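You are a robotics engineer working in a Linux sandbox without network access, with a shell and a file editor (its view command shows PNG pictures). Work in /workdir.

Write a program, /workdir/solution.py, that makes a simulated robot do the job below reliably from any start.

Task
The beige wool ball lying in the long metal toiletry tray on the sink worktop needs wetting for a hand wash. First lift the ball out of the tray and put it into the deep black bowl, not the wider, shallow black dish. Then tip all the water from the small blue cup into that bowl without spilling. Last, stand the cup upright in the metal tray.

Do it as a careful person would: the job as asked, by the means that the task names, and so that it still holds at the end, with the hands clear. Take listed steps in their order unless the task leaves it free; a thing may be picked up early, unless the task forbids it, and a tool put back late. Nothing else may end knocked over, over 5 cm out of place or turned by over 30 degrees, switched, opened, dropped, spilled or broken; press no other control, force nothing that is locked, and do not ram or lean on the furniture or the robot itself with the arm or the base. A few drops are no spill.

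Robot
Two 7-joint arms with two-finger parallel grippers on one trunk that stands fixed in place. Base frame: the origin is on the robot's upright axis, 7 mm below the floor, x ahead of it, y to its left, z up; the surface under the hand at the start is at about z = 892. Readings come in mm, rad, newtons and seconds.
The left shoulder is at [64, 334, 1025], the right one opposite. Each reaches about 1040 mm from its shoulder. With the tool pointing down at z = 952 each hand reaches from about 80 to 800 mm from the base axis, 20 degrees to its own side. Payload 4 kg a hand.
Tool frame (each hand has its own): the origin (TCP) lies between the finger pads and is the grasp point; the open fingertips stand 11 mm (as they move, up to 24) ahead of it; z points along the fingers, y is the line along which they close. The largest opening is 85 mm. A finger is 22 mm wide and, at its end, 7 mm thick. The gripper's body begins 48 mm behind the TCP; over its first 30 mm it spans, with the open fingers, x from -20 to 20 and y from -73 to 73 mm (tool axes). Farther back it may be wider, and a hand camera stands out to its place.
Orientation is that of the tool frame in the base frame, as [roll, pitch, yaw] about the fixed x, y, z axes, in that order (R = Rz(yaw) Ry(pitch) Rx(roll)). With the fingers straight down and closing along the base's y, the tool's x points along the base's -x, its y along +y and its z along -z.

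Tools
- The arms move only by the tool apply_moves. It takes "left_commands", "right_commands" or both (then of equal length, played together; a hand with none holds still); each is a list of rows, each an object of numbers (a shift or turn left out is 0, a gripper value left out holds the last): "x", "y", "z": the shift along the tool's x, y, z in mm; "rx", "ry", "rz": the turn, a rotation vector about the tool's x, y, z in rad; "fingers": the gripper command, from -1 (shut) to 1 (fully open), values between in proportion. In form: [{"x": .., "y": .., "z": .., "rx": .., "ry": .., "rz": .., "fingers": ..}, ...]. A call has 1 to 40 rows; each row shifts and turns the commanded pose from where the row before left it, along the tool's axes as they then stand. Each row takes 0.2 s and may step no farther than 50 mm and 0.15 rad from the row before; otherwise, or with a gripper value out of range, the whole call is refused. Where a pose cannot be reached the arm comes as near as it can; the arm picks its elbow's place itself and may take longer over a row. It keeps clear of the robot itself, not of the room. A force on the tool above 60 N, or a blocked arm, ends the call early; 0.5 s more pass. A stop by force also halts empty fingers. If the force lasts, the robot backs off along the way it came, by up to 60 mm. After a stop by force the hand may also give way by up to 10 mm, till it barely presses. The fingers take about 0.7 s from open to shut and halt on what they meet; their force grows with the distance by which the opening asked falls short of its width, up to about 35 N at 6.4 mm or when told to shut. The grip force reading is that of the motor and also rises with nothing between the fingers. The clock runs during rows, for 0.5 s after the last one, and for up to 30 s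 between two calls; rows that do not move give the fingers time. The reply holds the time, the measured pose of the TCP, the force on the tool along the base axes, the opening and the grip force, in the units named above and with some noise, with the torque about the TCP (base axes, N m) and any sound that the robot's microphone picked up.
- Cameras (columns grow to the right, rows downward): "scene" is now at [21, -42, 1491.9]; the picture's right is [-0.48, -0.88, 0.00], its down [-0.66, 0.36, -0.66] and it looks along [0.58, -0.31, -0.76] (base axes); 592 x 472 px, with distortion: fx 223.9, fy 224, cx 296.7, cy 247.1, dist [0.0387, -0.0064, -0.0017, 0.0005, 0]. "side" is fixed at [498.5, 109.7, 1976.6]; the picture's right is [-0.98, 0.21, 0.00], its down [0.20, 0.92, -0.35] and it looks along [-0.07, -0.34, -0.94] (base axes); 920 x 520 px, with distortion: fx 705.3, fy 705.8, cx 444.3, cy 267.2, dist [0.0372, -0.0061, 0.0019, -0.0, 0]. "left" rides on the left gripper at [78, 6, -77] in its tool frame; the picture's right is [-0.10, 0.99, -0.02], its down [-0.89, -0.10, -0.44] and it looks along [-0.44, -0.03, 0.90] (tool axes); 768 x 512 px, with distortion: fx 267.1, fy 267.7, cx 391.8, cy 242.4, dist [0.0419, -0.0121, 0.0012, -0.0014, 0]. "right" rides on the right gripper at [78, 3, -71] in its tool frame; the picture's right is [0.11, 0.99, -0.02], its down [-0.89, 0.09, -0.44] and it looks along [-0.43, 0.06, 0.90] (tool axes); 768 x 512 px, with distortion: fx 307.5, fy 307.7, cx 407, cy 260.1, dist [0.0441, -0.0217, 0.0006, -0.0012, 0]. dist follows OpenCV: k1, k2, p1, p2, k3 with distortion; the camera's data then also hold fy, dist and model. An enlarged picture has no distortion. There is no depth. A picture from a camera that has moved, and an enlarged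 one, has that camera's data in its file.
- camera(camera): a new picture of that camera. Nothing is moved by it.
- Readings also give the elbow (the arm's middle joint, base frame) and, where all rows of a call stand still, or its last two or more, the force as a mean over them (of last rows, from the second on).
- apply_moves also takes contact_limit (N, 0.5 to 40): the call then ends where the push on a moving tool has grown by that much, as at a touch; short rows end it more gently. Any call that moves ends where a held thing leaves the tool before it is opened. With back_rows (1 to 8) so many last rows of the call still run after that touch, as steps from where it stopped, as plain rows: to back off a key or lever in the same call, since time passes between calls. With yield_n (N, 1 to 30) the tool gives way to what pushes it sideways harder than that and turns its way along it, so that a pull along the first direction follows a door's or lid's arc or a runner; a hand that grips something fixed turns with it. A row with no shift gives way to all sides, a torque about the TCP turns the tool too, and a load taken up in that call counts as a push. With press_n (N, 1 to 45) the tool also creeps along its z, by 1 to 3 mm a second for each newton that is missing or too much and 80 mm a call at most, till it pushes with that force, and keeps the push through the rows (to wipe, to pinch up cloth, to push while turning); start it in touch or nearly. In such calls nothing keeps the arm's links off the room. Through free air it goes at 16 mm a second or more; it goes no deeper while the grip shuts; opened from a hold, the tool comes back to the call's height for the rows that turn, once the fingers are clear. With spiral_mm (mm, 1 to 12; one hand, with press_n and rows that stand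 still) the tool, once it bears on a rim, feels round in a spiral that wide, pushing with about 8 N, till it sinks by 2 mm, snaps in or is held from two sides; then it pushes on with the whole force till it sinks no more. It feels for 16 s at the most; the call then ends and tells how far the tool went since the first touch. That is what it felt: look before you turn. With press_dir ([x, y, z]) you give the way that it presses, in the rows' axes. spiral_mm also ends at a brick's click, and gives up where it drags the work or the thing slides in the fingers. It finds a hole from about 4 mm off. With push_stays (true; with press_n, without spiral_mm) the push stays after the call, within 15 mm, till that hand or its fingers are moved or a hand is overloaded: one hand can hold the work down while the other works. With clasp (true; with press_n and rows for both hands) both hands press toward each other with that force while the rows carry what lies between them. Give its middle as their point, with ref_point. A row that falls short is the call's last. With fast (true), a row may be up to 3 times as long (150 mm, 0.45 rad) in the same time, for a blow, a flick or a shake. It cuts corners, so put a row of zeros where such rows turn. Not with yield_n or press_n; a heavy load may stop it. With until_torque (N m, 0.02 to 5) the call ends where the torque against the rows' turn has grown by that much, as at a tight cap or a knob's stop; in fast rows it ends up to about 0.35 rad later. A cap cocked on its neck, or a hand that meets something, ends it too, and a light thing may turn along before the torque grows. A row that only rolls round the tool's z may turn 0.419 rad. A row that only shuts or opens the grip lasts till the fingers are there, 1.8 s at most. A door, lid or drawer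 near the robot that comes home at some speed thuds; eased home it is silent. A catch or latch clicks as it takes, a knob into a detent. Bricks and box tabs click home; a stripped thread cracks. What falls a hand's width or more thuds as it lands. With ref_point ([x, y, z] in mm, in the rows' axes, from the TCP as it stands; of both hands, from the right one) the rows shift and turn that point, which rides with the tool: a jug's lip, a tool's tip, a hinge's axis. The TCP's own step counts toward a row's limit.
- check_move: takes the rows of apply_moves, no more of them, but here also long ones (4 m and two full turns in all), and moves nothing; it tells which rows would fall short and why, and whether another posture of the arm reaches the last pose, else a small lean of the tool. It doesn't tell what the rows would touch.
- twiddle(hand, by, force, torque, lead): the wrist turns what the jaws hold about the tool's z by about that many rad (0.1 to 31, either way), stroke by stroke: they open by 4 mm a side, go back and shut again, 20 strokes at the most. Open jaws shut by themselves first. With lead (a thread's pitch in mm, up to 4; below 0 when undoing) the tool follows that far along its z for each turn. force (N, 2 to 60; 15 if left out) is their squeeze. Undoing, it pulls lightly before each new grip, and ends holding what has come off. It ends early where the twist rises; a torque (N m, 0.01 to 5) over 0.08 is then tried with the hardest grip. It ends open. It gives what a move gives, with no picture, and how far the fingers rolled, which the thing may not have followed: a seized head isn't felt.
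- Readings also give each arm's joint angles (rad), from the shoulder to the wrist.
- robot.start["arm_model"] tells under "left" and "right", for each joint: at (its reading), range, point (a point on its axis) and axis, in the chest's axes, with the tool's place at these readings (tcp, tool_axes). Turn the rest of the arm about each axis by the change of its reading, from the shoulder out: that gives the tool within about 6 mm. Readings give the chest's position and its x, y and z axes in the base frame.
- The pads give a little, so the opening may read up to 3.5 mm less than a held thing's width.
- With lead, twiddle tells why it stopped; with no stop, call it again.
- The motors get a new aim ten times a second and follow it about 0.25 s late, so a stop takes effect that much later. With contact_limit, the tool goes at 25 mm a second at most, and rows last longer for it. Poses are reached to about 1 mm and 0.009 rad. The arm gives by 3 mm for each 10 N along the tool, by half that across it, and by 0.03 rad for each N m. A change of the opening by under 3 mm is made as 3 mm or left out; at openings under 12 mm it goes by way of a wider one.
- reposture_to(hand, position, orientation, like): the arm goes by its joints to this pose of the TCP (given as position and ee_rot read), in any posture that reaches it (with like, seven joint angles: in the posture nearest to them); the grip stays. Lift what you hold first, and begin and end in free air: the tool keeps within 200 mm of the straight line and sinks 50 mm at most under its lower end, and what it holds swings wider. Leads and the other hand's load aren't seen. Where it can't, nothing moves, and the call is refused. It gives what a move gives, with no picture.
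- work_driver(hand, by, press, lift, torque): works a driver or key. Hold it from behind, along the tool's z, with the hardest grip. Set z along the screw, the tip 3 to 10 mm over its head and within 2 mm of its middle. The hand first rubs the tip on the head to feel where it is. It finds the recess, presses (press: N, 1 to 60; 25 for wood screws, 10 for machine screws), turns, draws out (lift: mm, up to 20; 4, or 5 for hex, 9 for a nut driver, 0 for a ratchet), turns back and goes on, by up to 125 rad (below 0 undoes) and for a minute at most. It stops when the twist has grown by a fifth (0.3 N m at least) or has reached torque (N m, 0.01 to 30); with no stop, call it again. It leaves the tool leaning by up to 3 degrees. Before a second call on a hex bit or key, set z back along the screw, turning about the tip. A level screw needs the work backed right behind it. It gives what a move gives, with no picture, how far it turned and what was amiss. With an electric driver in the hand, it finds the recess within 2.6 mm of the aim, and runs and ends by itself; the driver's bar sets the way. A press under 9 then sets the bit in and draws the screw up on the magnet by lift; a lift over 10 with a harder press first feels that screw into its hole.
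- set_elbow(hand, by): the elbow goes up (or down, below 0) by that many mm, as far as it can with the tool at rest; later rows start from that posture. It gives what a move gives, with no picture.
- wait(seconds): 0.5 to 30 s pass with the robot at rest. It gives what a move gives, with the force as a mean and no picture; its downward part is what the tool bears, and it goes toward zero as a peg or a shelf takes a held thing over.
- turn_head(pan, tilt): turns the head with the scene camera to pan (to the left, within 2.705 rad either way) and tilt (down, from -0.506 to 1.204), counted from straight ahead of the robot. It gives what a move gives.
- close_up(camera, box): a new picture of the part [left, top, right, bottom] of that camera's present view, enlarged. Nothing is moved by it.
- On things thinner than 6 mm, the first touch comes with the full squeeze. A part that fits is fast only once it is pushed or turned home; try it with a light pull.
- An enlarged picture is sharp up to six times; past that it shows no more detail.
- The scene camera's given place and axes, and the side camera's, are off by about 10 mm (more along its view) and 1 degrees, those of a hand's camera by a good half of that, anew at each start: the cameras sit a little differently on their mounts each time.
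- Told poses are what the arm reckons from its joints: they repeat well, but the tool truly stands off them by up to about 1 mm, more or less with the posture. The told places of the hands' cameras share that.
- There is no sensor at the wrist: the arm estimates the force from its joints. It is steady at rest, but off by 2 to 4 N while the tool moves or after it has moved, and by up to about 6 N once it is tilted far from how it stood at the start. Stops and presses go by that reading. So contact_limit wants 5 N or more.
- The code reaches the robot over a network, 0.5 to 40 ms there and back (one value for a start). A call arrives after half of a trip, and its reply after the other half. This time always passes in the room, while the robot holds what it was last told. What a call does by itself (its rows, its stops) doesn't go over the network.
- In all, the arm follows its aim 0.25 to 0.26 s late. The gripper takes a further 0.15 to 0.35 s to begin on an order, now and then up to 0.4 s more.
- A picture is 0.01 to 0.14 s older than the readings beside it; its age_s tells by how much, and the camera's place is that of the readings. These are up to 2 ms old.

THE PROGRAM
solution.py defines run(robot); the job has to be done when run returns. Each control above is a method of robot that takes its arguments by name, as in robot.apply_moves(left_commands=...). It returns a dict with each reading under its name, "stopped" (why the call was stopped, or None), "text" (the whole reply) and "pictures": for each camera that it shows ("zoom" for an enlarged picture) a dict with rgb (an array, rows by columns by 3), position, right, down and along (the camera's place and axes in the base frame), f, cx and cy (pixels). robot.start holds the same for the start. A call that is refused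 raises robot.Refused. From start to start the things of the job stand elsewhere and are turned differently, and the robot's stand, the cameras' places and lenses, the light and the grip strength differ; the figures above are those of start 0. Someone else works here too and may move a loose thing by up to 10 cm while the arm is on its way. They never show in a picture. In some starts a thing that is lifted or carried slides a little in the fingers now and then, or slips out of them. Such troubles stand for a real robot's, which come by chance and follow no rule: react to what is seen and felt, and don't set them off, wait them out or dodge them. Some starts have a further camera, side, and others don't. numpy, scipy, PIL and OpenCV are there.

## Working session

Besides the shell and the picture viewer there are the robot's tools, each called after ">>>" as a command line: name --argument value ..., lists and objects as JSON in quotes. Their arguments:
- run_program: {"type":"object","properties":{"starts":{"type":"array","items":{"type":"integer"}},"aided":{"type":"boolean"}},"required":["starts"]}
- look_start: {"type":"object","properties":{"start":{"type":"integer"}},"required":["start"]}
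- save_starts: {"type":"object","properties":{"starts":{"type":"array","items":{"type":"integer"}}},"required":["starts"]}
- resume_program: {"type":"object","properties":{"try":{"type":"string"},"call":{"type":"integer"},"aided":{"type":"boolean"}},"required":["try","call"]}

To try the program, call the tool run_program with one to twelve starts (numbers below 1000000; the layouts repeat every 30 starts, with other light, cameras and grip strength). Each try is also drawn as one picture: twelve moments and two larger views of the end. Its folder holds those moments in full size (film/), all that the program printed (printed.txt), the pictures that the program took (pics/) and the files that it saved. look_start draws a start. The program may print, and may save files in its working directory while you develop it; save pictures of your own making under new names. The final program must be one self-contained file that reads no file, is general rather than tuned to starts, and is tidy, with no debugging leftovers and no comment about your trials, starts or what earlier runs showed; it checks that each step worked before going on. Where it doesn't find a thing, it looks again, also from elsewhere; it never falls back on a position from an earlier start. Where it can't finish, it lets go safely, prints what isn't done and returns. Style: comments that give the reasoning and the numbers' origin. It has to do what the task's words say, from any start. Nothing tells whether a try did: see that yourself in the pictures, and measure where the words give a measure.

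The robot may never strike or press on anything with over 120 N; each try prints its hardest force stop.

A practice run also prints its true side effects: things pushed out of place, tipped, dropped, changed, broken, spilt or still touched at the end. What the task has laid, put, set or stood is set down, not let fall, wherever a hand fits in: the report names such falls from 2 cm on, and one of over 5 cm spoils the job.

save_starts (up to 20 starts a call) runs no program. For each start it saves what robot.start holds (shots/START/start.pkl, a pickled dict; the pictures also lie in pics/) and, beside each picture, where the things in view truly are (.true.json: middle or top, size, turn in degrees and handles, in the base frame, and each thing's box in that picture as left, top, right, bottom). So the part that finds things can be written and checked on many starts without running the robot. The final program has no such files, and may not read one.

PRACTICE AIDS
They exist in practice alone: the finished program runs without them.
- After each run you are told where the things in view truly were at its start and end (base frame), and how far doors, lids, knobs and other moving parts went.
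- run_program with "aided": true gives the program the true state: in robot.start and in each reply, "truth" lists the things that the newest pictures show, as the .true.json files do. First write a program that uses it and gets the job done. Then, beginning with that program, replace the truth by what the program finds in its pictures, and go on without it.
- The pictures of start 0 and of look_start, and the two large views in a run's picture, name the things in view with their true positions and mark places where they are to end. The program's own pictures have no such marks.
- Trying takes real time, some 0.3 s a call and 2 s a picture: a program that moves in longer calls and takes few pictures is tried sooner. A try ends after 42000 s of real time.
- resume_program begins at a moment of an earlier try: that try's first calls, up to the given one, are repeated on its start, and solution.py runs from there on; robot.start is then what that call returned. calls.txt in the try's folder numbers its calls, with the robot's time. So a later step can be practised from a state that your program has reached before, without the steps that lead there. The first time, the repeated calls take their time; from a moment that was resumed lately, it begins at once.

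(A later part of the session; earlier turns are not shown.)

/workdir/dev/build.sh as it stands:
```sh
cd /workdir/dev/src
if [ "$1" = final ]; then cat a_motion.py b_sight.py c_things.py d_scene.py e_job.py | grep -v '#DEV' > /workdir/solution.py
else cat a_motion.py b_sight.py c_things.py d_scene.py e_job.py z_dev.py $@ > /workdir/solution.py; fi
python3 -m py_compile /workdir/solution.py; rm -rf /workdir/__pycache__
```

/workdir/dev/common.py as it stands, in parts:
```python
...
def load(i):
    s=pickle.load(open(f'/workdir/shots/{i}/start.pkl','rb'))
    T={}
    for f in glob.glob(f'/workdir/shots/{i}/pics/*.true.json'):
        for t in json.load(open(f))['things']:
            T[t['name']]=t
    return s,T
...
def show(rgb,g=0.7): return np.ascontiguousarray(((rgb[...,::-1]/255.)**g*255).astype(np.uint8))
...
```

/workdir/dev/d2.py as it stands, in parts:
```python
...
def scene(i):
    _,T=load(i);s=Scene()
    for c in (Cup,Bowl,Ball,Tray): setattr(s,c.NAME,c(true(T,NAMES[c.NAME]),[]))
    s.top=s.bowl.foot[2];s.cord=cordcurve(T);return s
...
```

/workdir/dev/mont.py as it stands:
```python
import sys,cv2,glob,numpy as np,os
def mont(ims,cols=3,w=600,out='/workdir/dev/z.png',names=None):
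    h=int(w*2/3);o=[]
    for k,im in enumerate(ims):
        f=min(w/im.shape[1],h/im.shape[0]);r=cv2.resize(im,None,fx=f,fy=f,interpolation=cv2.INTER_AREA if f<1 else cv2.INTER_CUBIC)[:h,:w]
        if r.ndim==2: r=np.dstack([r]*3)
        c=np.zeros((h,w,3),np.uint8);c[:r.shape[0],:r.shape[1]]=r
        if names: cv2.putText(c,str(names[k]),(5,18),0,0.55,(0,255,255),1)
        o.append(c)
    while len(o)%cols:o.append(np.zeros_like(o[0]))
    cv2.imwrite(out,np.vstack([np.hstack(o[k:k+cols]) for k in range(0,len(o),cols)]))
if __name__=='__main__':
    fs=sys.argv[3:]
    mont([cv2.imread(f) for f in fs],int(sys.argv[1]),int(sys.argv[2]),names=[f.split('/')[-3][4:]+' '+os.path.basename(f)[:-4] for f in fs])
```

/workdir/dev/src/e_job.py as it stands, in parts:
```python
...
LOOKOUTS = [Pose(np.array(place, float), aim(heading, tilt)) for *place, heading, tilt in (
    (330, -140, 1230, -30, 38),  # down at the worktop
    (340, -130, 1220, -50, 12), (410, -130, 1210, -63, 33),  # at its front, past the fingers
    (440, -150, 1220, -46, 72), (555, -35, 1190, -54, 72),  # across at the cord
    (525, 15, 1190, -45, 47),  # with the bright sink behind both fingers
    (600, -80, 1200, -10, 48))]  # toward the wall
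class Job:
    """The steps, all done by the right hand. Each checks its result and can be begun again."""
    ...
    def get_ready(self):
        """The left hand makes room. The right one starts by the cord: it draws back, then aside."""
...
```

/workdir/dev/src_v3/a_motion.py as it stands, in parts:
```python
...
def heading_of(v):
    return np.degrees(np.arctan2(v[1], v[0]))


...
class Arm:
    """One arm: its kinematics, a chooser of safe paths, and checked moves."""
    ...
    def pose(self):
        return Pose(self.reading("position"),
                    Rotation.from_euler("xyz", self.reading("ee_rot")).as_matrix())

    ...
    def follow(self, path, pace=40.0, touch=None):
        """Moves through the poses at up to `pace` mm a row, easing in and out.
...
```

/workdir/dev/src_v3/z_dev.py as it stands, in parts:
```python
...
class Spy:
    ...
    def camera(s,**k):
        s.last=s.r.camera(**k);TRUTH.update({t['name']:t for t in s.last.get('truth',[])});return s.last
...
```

View /workdir/dev/z.png

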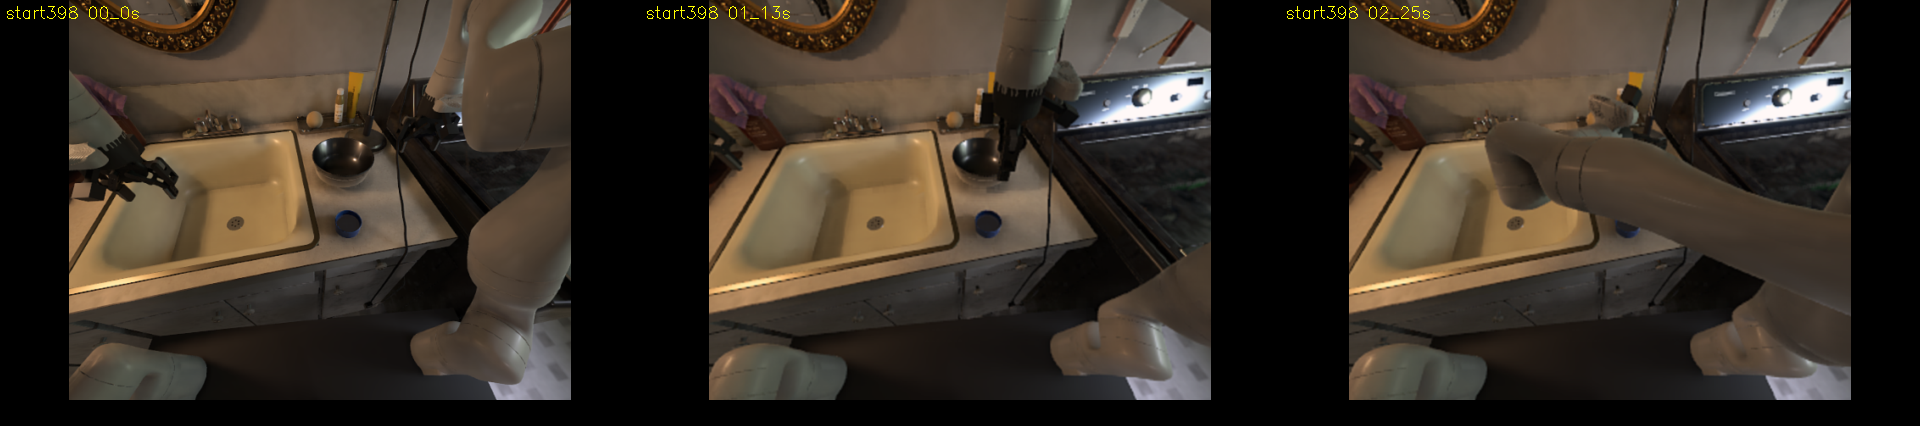

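```bash
cd /workdir/dev; cat > src/exp1.py <<'E'
def run(robot):
    def see(tag):
        T={t['name']:t for t in robot.camera(camera='scene')['truth']}
        print(tag,[(T[n]['centre'],T[n].get('yaw')) for n in('hair dryer','hair dryer cord') if n in T])
    robot.turn_head(pan=-0.25,tilt=0.3);see('start')
    f=Arm.follow
    def g(s,*a,**k):
        f(s,*a,**k);see(f'{s.hand} {s.pose.p.round()} {heading_of(s.pose.R[:,0]):.0f}')
    Arm.follow=g
    Job(robot).get_ready();see('end')
E
bash build.sh exp1.py
```

```text
(no output)
```

>>> run_program --starts '[398,129]' --aided true

```text
start 398: the program ran to its end; ended at 18 s after 14 calls; force stops 0; side effects: none; picture: runs/051_start398/film.png
truly, at the start (base frame, mm): wool dryer ball middle [873.0, -67.0, 1013.0], turned 66.0 degrees; black bowl middle [563.0, -138.0, 1018.0], turned -174.0 degrees; detergent cup middle [347.0, -124.0, 989.0], turned 165.0 degrees; silver tray middle [896.0, -143.0, 982.0], turned -173.0 degrees; hair dryer cord middle [409.0, -282.0, 999.0]; hair dryer stand middle [749.0, -241.0, 1273.0], turned -174.0 degrees; hair drawer middle [491.0, -201.0, 835.0], slid to 0.0 (shut 0.0, open 393.0); washing machine power button middle [745.0, -619.0, 1125.0], slid to -0.0 (shut 0.0, open 4.0); hair oil bottle middle [891.0, -175.0, 1054.0], turned -103.0 degrees; hand cream tube middle [914.0, -236.0, 1079.0], turned -118.0 degrees; faucet spout middle [806.0, 329.0, 1080.0], turned to 0.0 degrees (shut -40.0, open 40.0)
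truly, at the end (base frame, mm): wool dryer ball middle [873.0, -67.0, 1013.0], turned 66.0 degrees; black bowl middle [563.0, -138.0, 1018.0], turned -174.0 degrees; detergent cup middle [347.0, -124.0, 989.0], turned 165.0 degrees; silver tray middle [896.0, -143.0, 982.0], turned -173.0 degrees; hair dryer cord middle [389.0, -288.0, 992.0]; hair drawer middle [491.0, -201.0, 835.0], slid to 0.0 (shut 0.0, open 393.0)
truly, parts that move: hair drawer slides from 0 (shut) to 393 (open) mm: 0 at the start, 0 to 0 on the way, 0 at the end; washing machine power button slides from 0 (shut) to 4 (open) mm: -0 at the start, -0 to -0 on the way, -0 at the end; faucet spout turns from -40 (shut) to 40 (open) degrees: 0 at the start, 0 to 0 on the way, 0 at the end; hair dryer switch slides from 0 (shut) to 25 (open) mm: 0 at the start, 0 to 0 on the way, 0 at the end
start [([409.0, -281.0, 999.0], None)]
left [ 330.  400. 1219.] -111 [([409.0, -281.0, 999.0], None)]
right [ 498. -335. 1210.] -151 [([396.0, -285.0, 999.0], None)]
right [ 498. -301. 1210.] -151 [([395.0, -275.0, 999.0], None)]
right [ 320. -302. 1210.] -137 [([389.0, -288.0, 992.0], None)]
right [ 350. -129. 1220.] -103 [([389.0, -288.0, 992.0], None)]
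end [([389.0, -288.0, 992.0], None)]

start 129: the program ran to its end; ended at 16 s after 14 calls; force stops 0; side effects: none; picture: runs/051_start129/film.png
truly, at the start (base frame, mm): wool dryer ball middle [885.0, -240.0, 1033.0], turned -24.0 degrees; black bowl middle [555.0, -244.0, 1038.0], turned 173.0 degrees; detergent cup middle [378.0, -170.0, 1009.0], turned 104.0 degrees; silver tray middle [887.0, -321.0, 1002.0], turned 173.0 degrees; hair dryer cord middle [356.0, -352.0, 1019.0]; hair dryer stand middle [717.0, -390.0, 1300.0], turned 173.0 degrees; hair drawer middle [469.0, -290.0, 850.0], slid to 0.0 (shut 0.0, open 404.0); hair oil bottle middle [875.0, -352.0, 1074.0], turned -117.0 degrees; hand cream tube middle [882.0, -418.0, 1096.0], turned -132.0 degrees
truly, at the end (base frame, mm): wool dryer ball middle [885.0, -240.0, 1033.0], turned -24.0 degrees; black bowl middle [555.0, -244.0, 1038.0], turned 173.0 degrees; detergent cup middle [378.0, -170.0, 1009.0], turned 104.0 degrees; silver tray middle [887.0, -321.0, 1002.0], turned 173.0 degrees; hair dryer cord middle [356.0, -352.0, 1019.0]
truly, parts that move: hair drawer slides from 0 (shut) to 404 (open) mm: 0 at the start, 0 to 0 on the way, 0 at the end
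start [([356.0, -352.0, 1019.0], None)]
left [ 331.  400. 1220.] 146 [([356.0, -352.0, 1019.0], None)]
right [ 499. -335. 1210.] -166 [([356.0, -352.0, 1019.0], None)]
right [ 499. -300. 1210.] -165 [([356.0, -352.0, 1019.0], None)]
right [ 320. -300. 1210.] -152 [([356.0, -352.0, 1019.0], None)]
right [ 350. -130. 1220.] -117 [([356.0, -352.0, 1019.0], None)]
end [([356.0, -352.0, 1019.0], None)]
```

```bash
cd /workdir/dev; ls ../runs/051_start398/pics | grep png | tr '\n' ' '; python3 - <<'E'
import cv2,glob
from mont import mont
from common import show
fs=sorted(glob.glob('/workdir/runs/051_start398/pics/*scene.png'))[-7:-1]
mont([show(cv2.imread(f)[...,::-1])[60:460,100:580] for f in fs],3,640,names=[f[-13:] for f in fs])
E
```

```text
000_left.png 000_right.png 000_scene.png 000_side.png 002_scene.png 004_scene.png 006_scene.png 008_scene.png 010_scene.png 012_scene.png 014_scene.png 
```

View /workdir/dev/z.png

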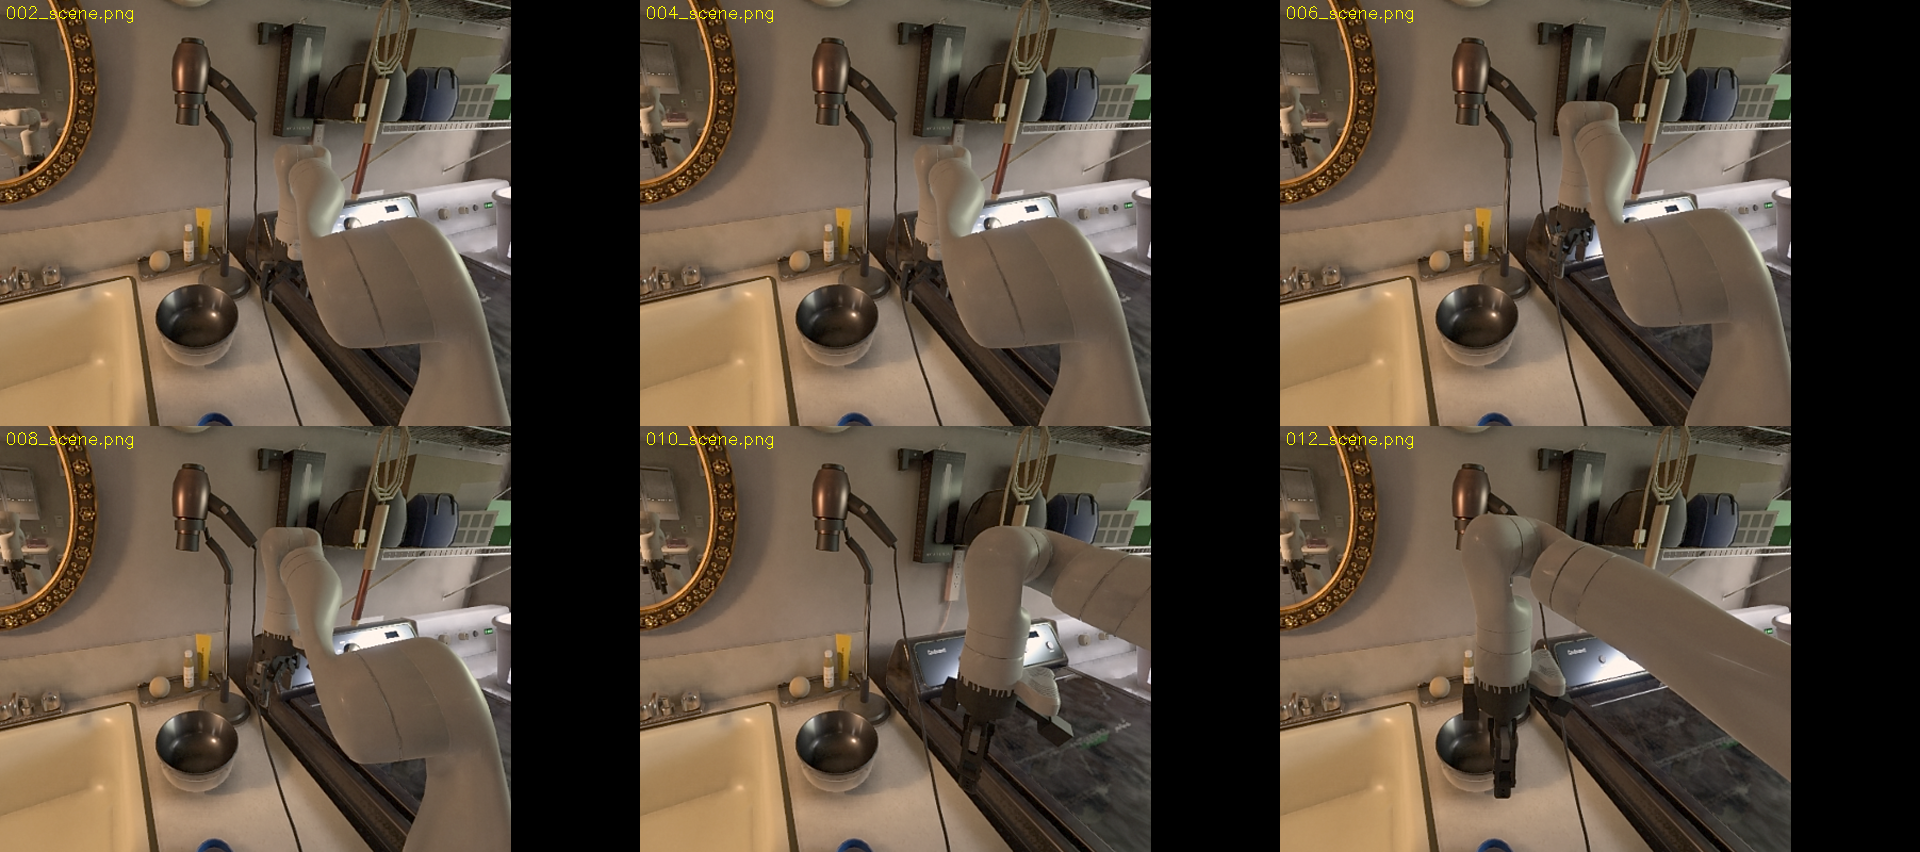

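```bash
cd /workdir/dev; cat > src/exp1.py <<'E'
def run(robot):
    def see(tag,c):
        T={t['name']:t for t in robot.camera(camera=c)['truth']}
        print(tag,[(T[n]['centre'],T[n].get('yaw')) for n in('hair dryer','hair dryer cord') if n in T])
    robot.turn_head(pan=-0.25,tilt=0.0);see('start','scene')
    print([t for t in robot.close_up(camera='scene',box=[246,170,366,270])['truth'] if t['name']=='hair dryer'])
    job=Job(robot);job.get_ready();job.arm.follow(LOOKOUTS[-1:]);see('end','right');robot.close_up(camera='scene',box=[246,170,366,270])
E
bash build.sh exp1.py
```

```text
(no output)
```

>>> run_program --starts '[398,428,158]' --aided true

```text
start 398: the program ran to its end; ended at 20 s after 12 calls; force stops 0; side effects: none; picture: runs/052_start398/film.png
truly, at the start (base frame, mm): wool dryer ball middle [873.0, -67.0, 1013.0], turned 66.0 degrees; black bowl middle [563.0, -138.0, 1018.0], turned -174.0 degrees; detergent cup middle [347.0, -124.0, 989.0], turned 165.0 degrees; silver tray middle [896.0, -143.0, 982.0], turned -173.0 degrees; hair dryer cord middle [409.0, -282.0, 999.0]; hair dryer stand middle [749.0, -241.0, 1273.0], turned -174.0 degrees; hair drawer middle [491.0, -201.0, 835.0], slid to 0.0 (shut 0.0, open 393.0); washing machine power button middle [745.0, -619.0, 1125.0], slid to -0.0 (shut 0.0, open 4.0); hair oil bottle middle [891.0, -175.0, 1054.0], turned -103.0 degrees; hand cream tube middle [914.0, -236.0, 1079.0], turned -118.0 degrees; faucet spout middle [806.0, 329.0, 1080.0], turned to 0.0 degrees (shut -40.0, open 40.0)
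truly, at the end (base frame, mm): wool dryer ball middle [873.0, -67.0, 1013.0], turned 66.0 degrees; black bowl middle [563.0, -138.0, 1018.0], turned -174.0 degrees; detergent cup middle [347.0, -124.0, 989.0], turned 165.0 degrees; silver tray middle [896.0, -143.0, 982.0], turned -173.0 degrees; hair dryer stand middle [749.0, -241.0, 1273.0], turned -174.0 degrees; hair oil bottle middle [891.0, -175.0, 1054.0], turned -103.0 degrees; hair dryer cord middle [392.0, -289.0, 992.0]; hand cream tube middle [914.0, -236.0, 1079.0], turned -118.0 degrees; hair drawer middle [491.0, -201.0, 835.0], slid to 0.0 (shut 0.0, open 393.0); hair dryer switch middle [715.0, -239.0, 1597.0], slid to 0.0 (shut 0.0, open 25.0)
truly, parts that move: hair drawer slides from 0 (shut) to 393 (open) mm: 0 at the start, 0 to 0 on the way, 0 at the end; washing machine power button slides from 0 (shut) to 4 (open) mm: -0 at the start, -0 to -0 on the way, -0 at the end; faucet spout turns from -40 (shut) to 40 (open) degrees: 0 at the start, 0 to 0 on the way, 0 at the end; hair dryer switch slides from 0 (shut) to 25 (open) mm: 0 at the start, 0 to 0 on the way, 0 at the end
start [([409.0, -281.0, 999.0], None)]
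[]
end [([392.0, -289.0, 992.0], None)]

start 428: the program ran to its end; ended at 20 s after 12 calls; force stops 0; side effects: none; picture: runs/052_start428/film.png
truly, at the start (base frame, mm): wool dryer ball middle [873.0, -67.0, 1013.0], turned 66.0 degrees; black bowl middle [563.0, -138.0, 1018.0], turned -174.0 degrees; detergent cup middle [347.0, -124.0, 989.0], turned 165.0 degrees; silver tray middle [896.0, -143.0, 982.0], turned -173.0 degrees; hair dryer cord middle [409.0, -282.0, 999.0]; hair dryer stand middle [749.0, -241.0, 1273.0], turned -174.0 degrees; hair drawer middle [491.0, -201.0, 835.0], slid to 0.0 (shut 0.0, open 393.0); hair oil bottle middle [891.0, -175.0, 1054.0], turned -103.0 degrees; hand cream tube middle [914.0, -236.0, 1079.0], turned -118.0 degrees; faucet spout middle [806.0, 329.0, 1080.0], turned to 0.0 degrees (shut -40.0, open 40.0)
truly, at the end (base frame, mm): wool dryer ball middle [873.0, -67.0, 1013.0], turned 66.0 degrees; black bowl middle [563.0, -138.0, 1018.0], turned -174.0 degrees; detergent cup middle [347.0, -124.0, 989.0], turned 165.0 degrees; silver tray middle [896.0, -143.0, 982.0], turned -173.0 degrees; hair dryer stand middle [749.0, -241.0, 1273.0], turned -174.0 degrees; hair oil bottle middle [891.0, -175.0, 1054.0], turned -103.0 degrees; hair dryer cord middle [370.0, -275.0, 978.0]; hand cream tube middle [914.0, -236.0, 1079.0], turned -118.0 degrees; hair dryer switch middle [692.0, -211.0, 1598.0], slid to 0.0 (shut 0.0, open 25.0); hair dryer middle [733.0, -215.0, 1593.0], turned 144.0 degrees
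truly, parts that move: hair drawer slides from 0 (shut) to 393 (open) mm: 0 at the start, 0 to 0 on the way, 0 at the end; faucet spout turns from -40 (shut) to 40 (open) degrees: 0 at the start, 0 to 0 on the way, 0 at the end; hair dryer switch slides from 0 (shut) to 25 (open) mm: 0 at the start, 0 to 0 on the way, 0 at the end
start [([409.0, -281.0, 999.0], None)]
[]
end [([733.0, -215.0, 1593.0], 144.0), ([370.0, -275.0, 978.0], None)]

start 158: the program ran to its end; ended at 19 s after 12 calls; force stops 0; side effects: none; picture: runs/052_start158/film.png
truly, at the start (base frame, mm): wool dryer ball middle [873.0, -67.0, 1013.0], turned 66.0 degrees; black bowl middle [563.0, -138.0, 1018.0], turned -174.0 degrees; detergent cup middle [347.0, -124.0, 989.0], turned 165.0 degrees; silver tray middle [896.0, -143.0, 982.0], turned -173.0 degrees; hair dryer cord middle [409.0, -282.0, 999.0]; hair dryer stand middle [749.0, -241.0, 1273.0], turned -174.0 degrees; hair drawer middle [491.0, -201.0, 835.0], slid to 0.0 (shut 0.0, open 393.0); hair oil bottle middle [891.0, -175.0, 1054.0], turned -103.0 degrees; hand cream tube middle [914.0, -236.0, 1079.0], turned -118.0 degrees; faucet spout middle [806.0, 329.0, 1080.0], turned to 0.0 degrees (shut -40.0, open 40.0)
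truly, at the end (base frame, mm): wool dryer ball middle [873.0, -67.0, 1013.0], turned 66.0 degrees; black bowl middle [563.0, -138.0, 1018.0], turned -174.0 degrees; detergent cup middle [347.0, -124.0, 989.0], turned 165.0 degrees; silver tray middle [896.0, -143.0, 982.0], turned -173.0 degrees; hair dryer stand middle [749.0, -241.0, 1273.0], turned -174.0 degrees; hair oil bottle middle [891.0, -175.0, 1054.0], turned -103.0 degrees; hair dryer cord middle [371.0, -277.0, 980.0]; hand cream tube middle [914.0, -236.0, 1079.0], turned -118.0 degrees; hair dryer switch middle [692.0, -212.0, 1599.0], slid to 0.0 (shut 0.0, open 25.0); hair dryer middle [734.0, -215.0, 1594.0], turned 144.0 degrees
truly, parts that move: hair drawer slides from 0 (shut) to 393 (open) mm: 0 at the start, 0 to 0 on the way, 0 at the end; faucet spout turns from -40 (shut) to 40 (open) degrees: 0 at the start, 0 to 0 on the way, 0 at the end; hair dryer switch slides from 0 (shut) to 25 (open) mm: 0 at the start, 0 to 0 on the way, 0 at the end
start [([409.0, -281.0, 999.0], None)]
[]
end [([734.0, -215.0, 1594.0], 144.0), ([371.0, -277.0, 980.0], None)]
```

```bash
cd /workdir/dev; python3 mont.py 6 320 ../runs/052_*/pics/*zoom.png
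```

```text
(no output)
```

View /workdir/dev/z.png

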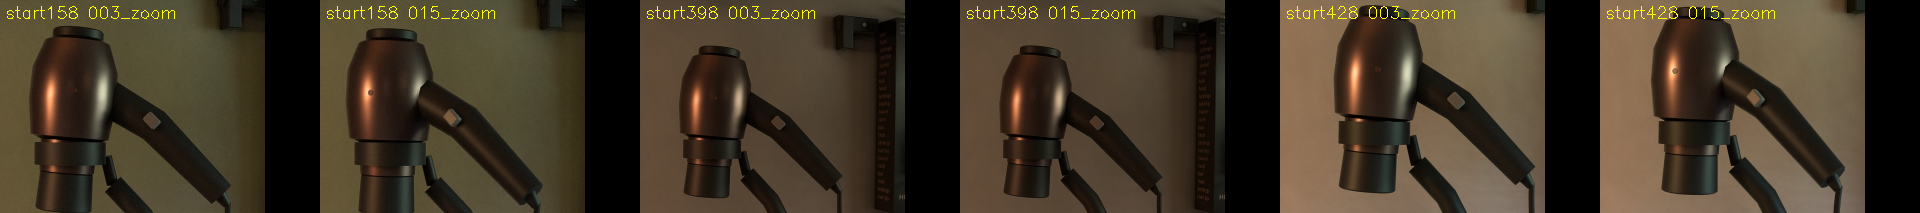

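```bash
cd /workdir/dev; cat common.py | head -60; python3 - <<'E'
from common import *
from mont import mont
import collections
C=collections.defaultdict(list)
for s in sorted(map(int,os.listdir('/workdir/shots'))):
    st,T=load(s);C[tuple((np.round(np.array(st['right_position'])/25)*25).astype(int).tolist())].append(s)
for k,v in C.items(): print(k,v)
S=[s for k,v in C.items() if k[0]>420 for s in v]
mont([show(load(s)[0]['pictures'][c]['rgb']) for s in (158,9) for c in('right','scene')],2,800)
E
```

```text
import pickle, json, glob, os, numpy as np, cv2
def load(i):
    s=pickle.load(open(f'/workdir/shots/{i}/start.pkl','rb'))
    T={}
    for f in glob.glob(f'/workdir/shots/{i}/pics/*.true.json'):
        for t in json.load(open(f))['things']:
            T[t['name']]=t
    return s,T
def pics(run):
    out=[]
    for tag,p,T,pose,w in pickle.load(open(f'/workdir/runs/{run}/pics.pkl','rb')):
        if p['rgb'].ndim<3: p['rgb']=cv2.imdecode(p['rgb'],1)
        out.append((tag,p,T,pose,w))
    return out
RUNS=[f'014_start{i}' for i in (5,6,8,9,10,11,12,13,15,16,18,19)]
def proj(p,P):
    R=np.array([p['right'],p['down'],p['along']]);K=np.array([[p['f'],0,p['cx']],[0,p.get('fy',p['f']),p['cy']],[0,0,1]])
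    return cv2.projectPoints((np.reshape(P,(-1,3))-p['position'])@R.T,np.zeros(3),np.zeros(3),K,np.array(p.get('dist',[0]*5),float))[0][:,0]
def show(rgb,g=0.7): return np.ascontiguousarray(((rgb[...,::-1]/255.)**g*255).astype(np.uint8))
def crop(im,c,w): return cv2.getRectSubPix(im,(int(w),int(w*2/3)),tuple(map(float,c)))
BALL,BOWL,CUP,TRAY='wool dryer ball','black bowl','detergent cup','silver tray'
SHOTS=sorted(int(d) for d in os.listdir('/workdir/shots'))
def cordline(T):
    c=np.array(T['hair dryer cord']['corners']);top=T[BOWL]['foot_top_z'][0]
    return c[np.argmin(np.abs(c[:,2]-top+45))],c[np.argmax(c[:,2])]
RUNS+=[f'020_start{i}' for i in (38,68,98,128,36,66,96,126,156)]

def cordcurve(T):
    a,b=cordline(T);z=T[BOWL]['foot_top_z'][0]+np.arange(0,501,100)[:,None]
    return a+(z-a[2])*(b-a)/(b-a)[2]+np.array([[-30,-5,11,17,14,2]]).T*(1,0,0)
(325, -325, 1225) [0, 13, 35, 49]
(350, -400, 1200) [1, 10, 15]
(375, -325, 1125) [2, 3, 6, 8, 16, 18, 32, 33, 36, 38, 39, 42, 46, 48, 62, 66, 68, 69, 76, 78, 92, 93, 96, 98, 99, 106, 108, 122, 126, 128, 152, 156, 182, 186, 188, 189, 212, 216, 218, 219, 246, 248, 249, 276, 278, 308, 338]
(300, -350, 1225) [4, 5]
(300, -225, 1225) [7, 37]
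(500, -325, 1125) [9, 12, 63, 72, 102, 129, 158, 159, 279]
(325, -325, 1200) [11]
(350, -300, 1225) [14, 43]
(350, -425, 1225) [17, 19, 34]
(275, -375, 1225) [30]
(300, -350, 1250) [31]
(350, -400, 1175) [40]
(325, -325, 1250) [45]
```

View /workdir/dev/z.png

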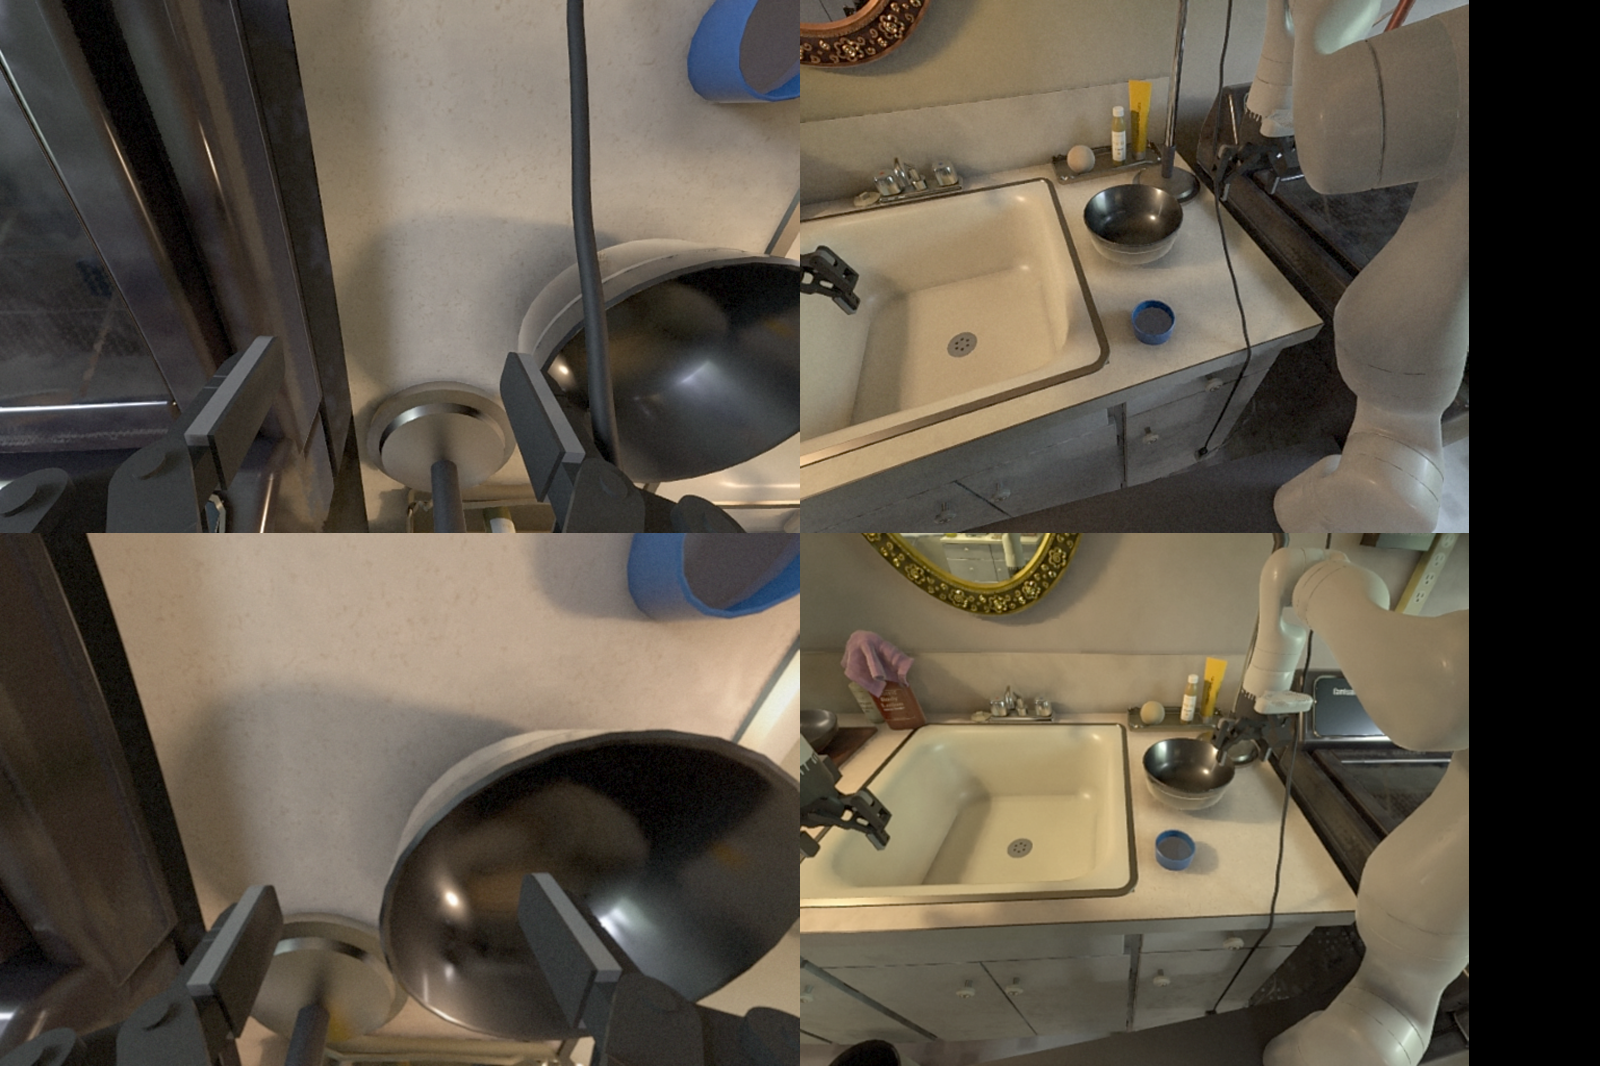

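```bash
cd /workdir/dev; cp src/e_job.py /workdir/dev/e_job_experimental.py; cp src_v3/e_job.py src/; diff -r src src_v3; wc -l src/*; cat build.sh; cat src/exp1.py
```

```text
diff -r src/exp1.py src_v3/exp1.py
2,7c2,5
<     def see(tag,c):
<         T={t['name']:t for t in robot.camera(camera=c)['truth']}
<         print(tag,[(T[n]['centre'],T[n].get('yaw')) for n in('hair dryer','hair dryer cord') if n in T])
<     robot.turn_head(pan=-0.25,tilt=0.0);see('start','scene')
<     print([t for t in robot.close_up(camera='scene',box=[246,170,366,270])['truth'] if t['name']=='hair dryer'])
<     job=Job(robot);job.get_ready();job.arm.follow(LOOKOUTS[-1:]);see('end','right');robot.close_up(camera='scene',box=[246,170,366,270])
---
>     arm=Arm(robot,'right',robot.start)
>     trunk=lambda p:off_line(p,[(-60,0,700),(-60,0,1450)])-40
>     arm.rate([[arm.pose]],[(trunk,60),(head_distance,40)],77)
>     print(arm.reading('joint angles').tolist(),arm.reading('elbow'),arm.pose.p,'room',arm.debug,arm.low,arm.high,robot.start['text'][:600])
   274 src/a_motion.py
   118 src/aided1.py
   159 src/aided2.py
   153 src/aided3.py
   116 src/b_sight.py
   189 src/c_things.py
   119 src/d_scene.py
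   402 src/e_job.py
     8 src/exp0.py
     7 src/exp1.py
    20 src/exp2.py
    23 src/griptest.py
    14 src/moved_test.py
     1 src/off.py
   251 src/old_motion.py
    45 src/pourtest.py
    28 src/pourtest2.py
     5 src/ready_only.py
    12 src/survey3.py
     3 src/survey_only.py
    40 src/z_dev.py
  1987 total
cd /workdir/dev/src
if [ "$1" = final ]; then cat a_motion.py b_sight.py c_things.py d_scene.py e_job.py | grep -v '#DEV' > /workdir/solution.py
else cat a_motion.py b_sight.py c_things.py d_scene.py e_job.py z_dev.py $@ > /workdir/solution.py; fi
python3 -m py_compile /workdir/solution.py; rm -rf /workdir/__pycache__
def run(robot):
    def see(tag,c):
        T={t['name']:t for t in robot.camera(camera=c)['truth']}
        print(tag,[(T[n]['centre'],T[n].get('yaw')) for n in('hair dryer','hair dryer cord') if n in T])
    robot.turn_head(pan=-0.25,tilt=0.0);see('start','scene')
    print([t for t in robot.close_up(camera='scene',box=[246,170,366,270])['truth'] if t['name']=='hair dryer'])
    job=Job(robot);job.get_ready();job.arm.follow(LOOKOUTS[-1:]);see('end','right');robot.close_up(camera='scene',box=[246,170,366,270])
```

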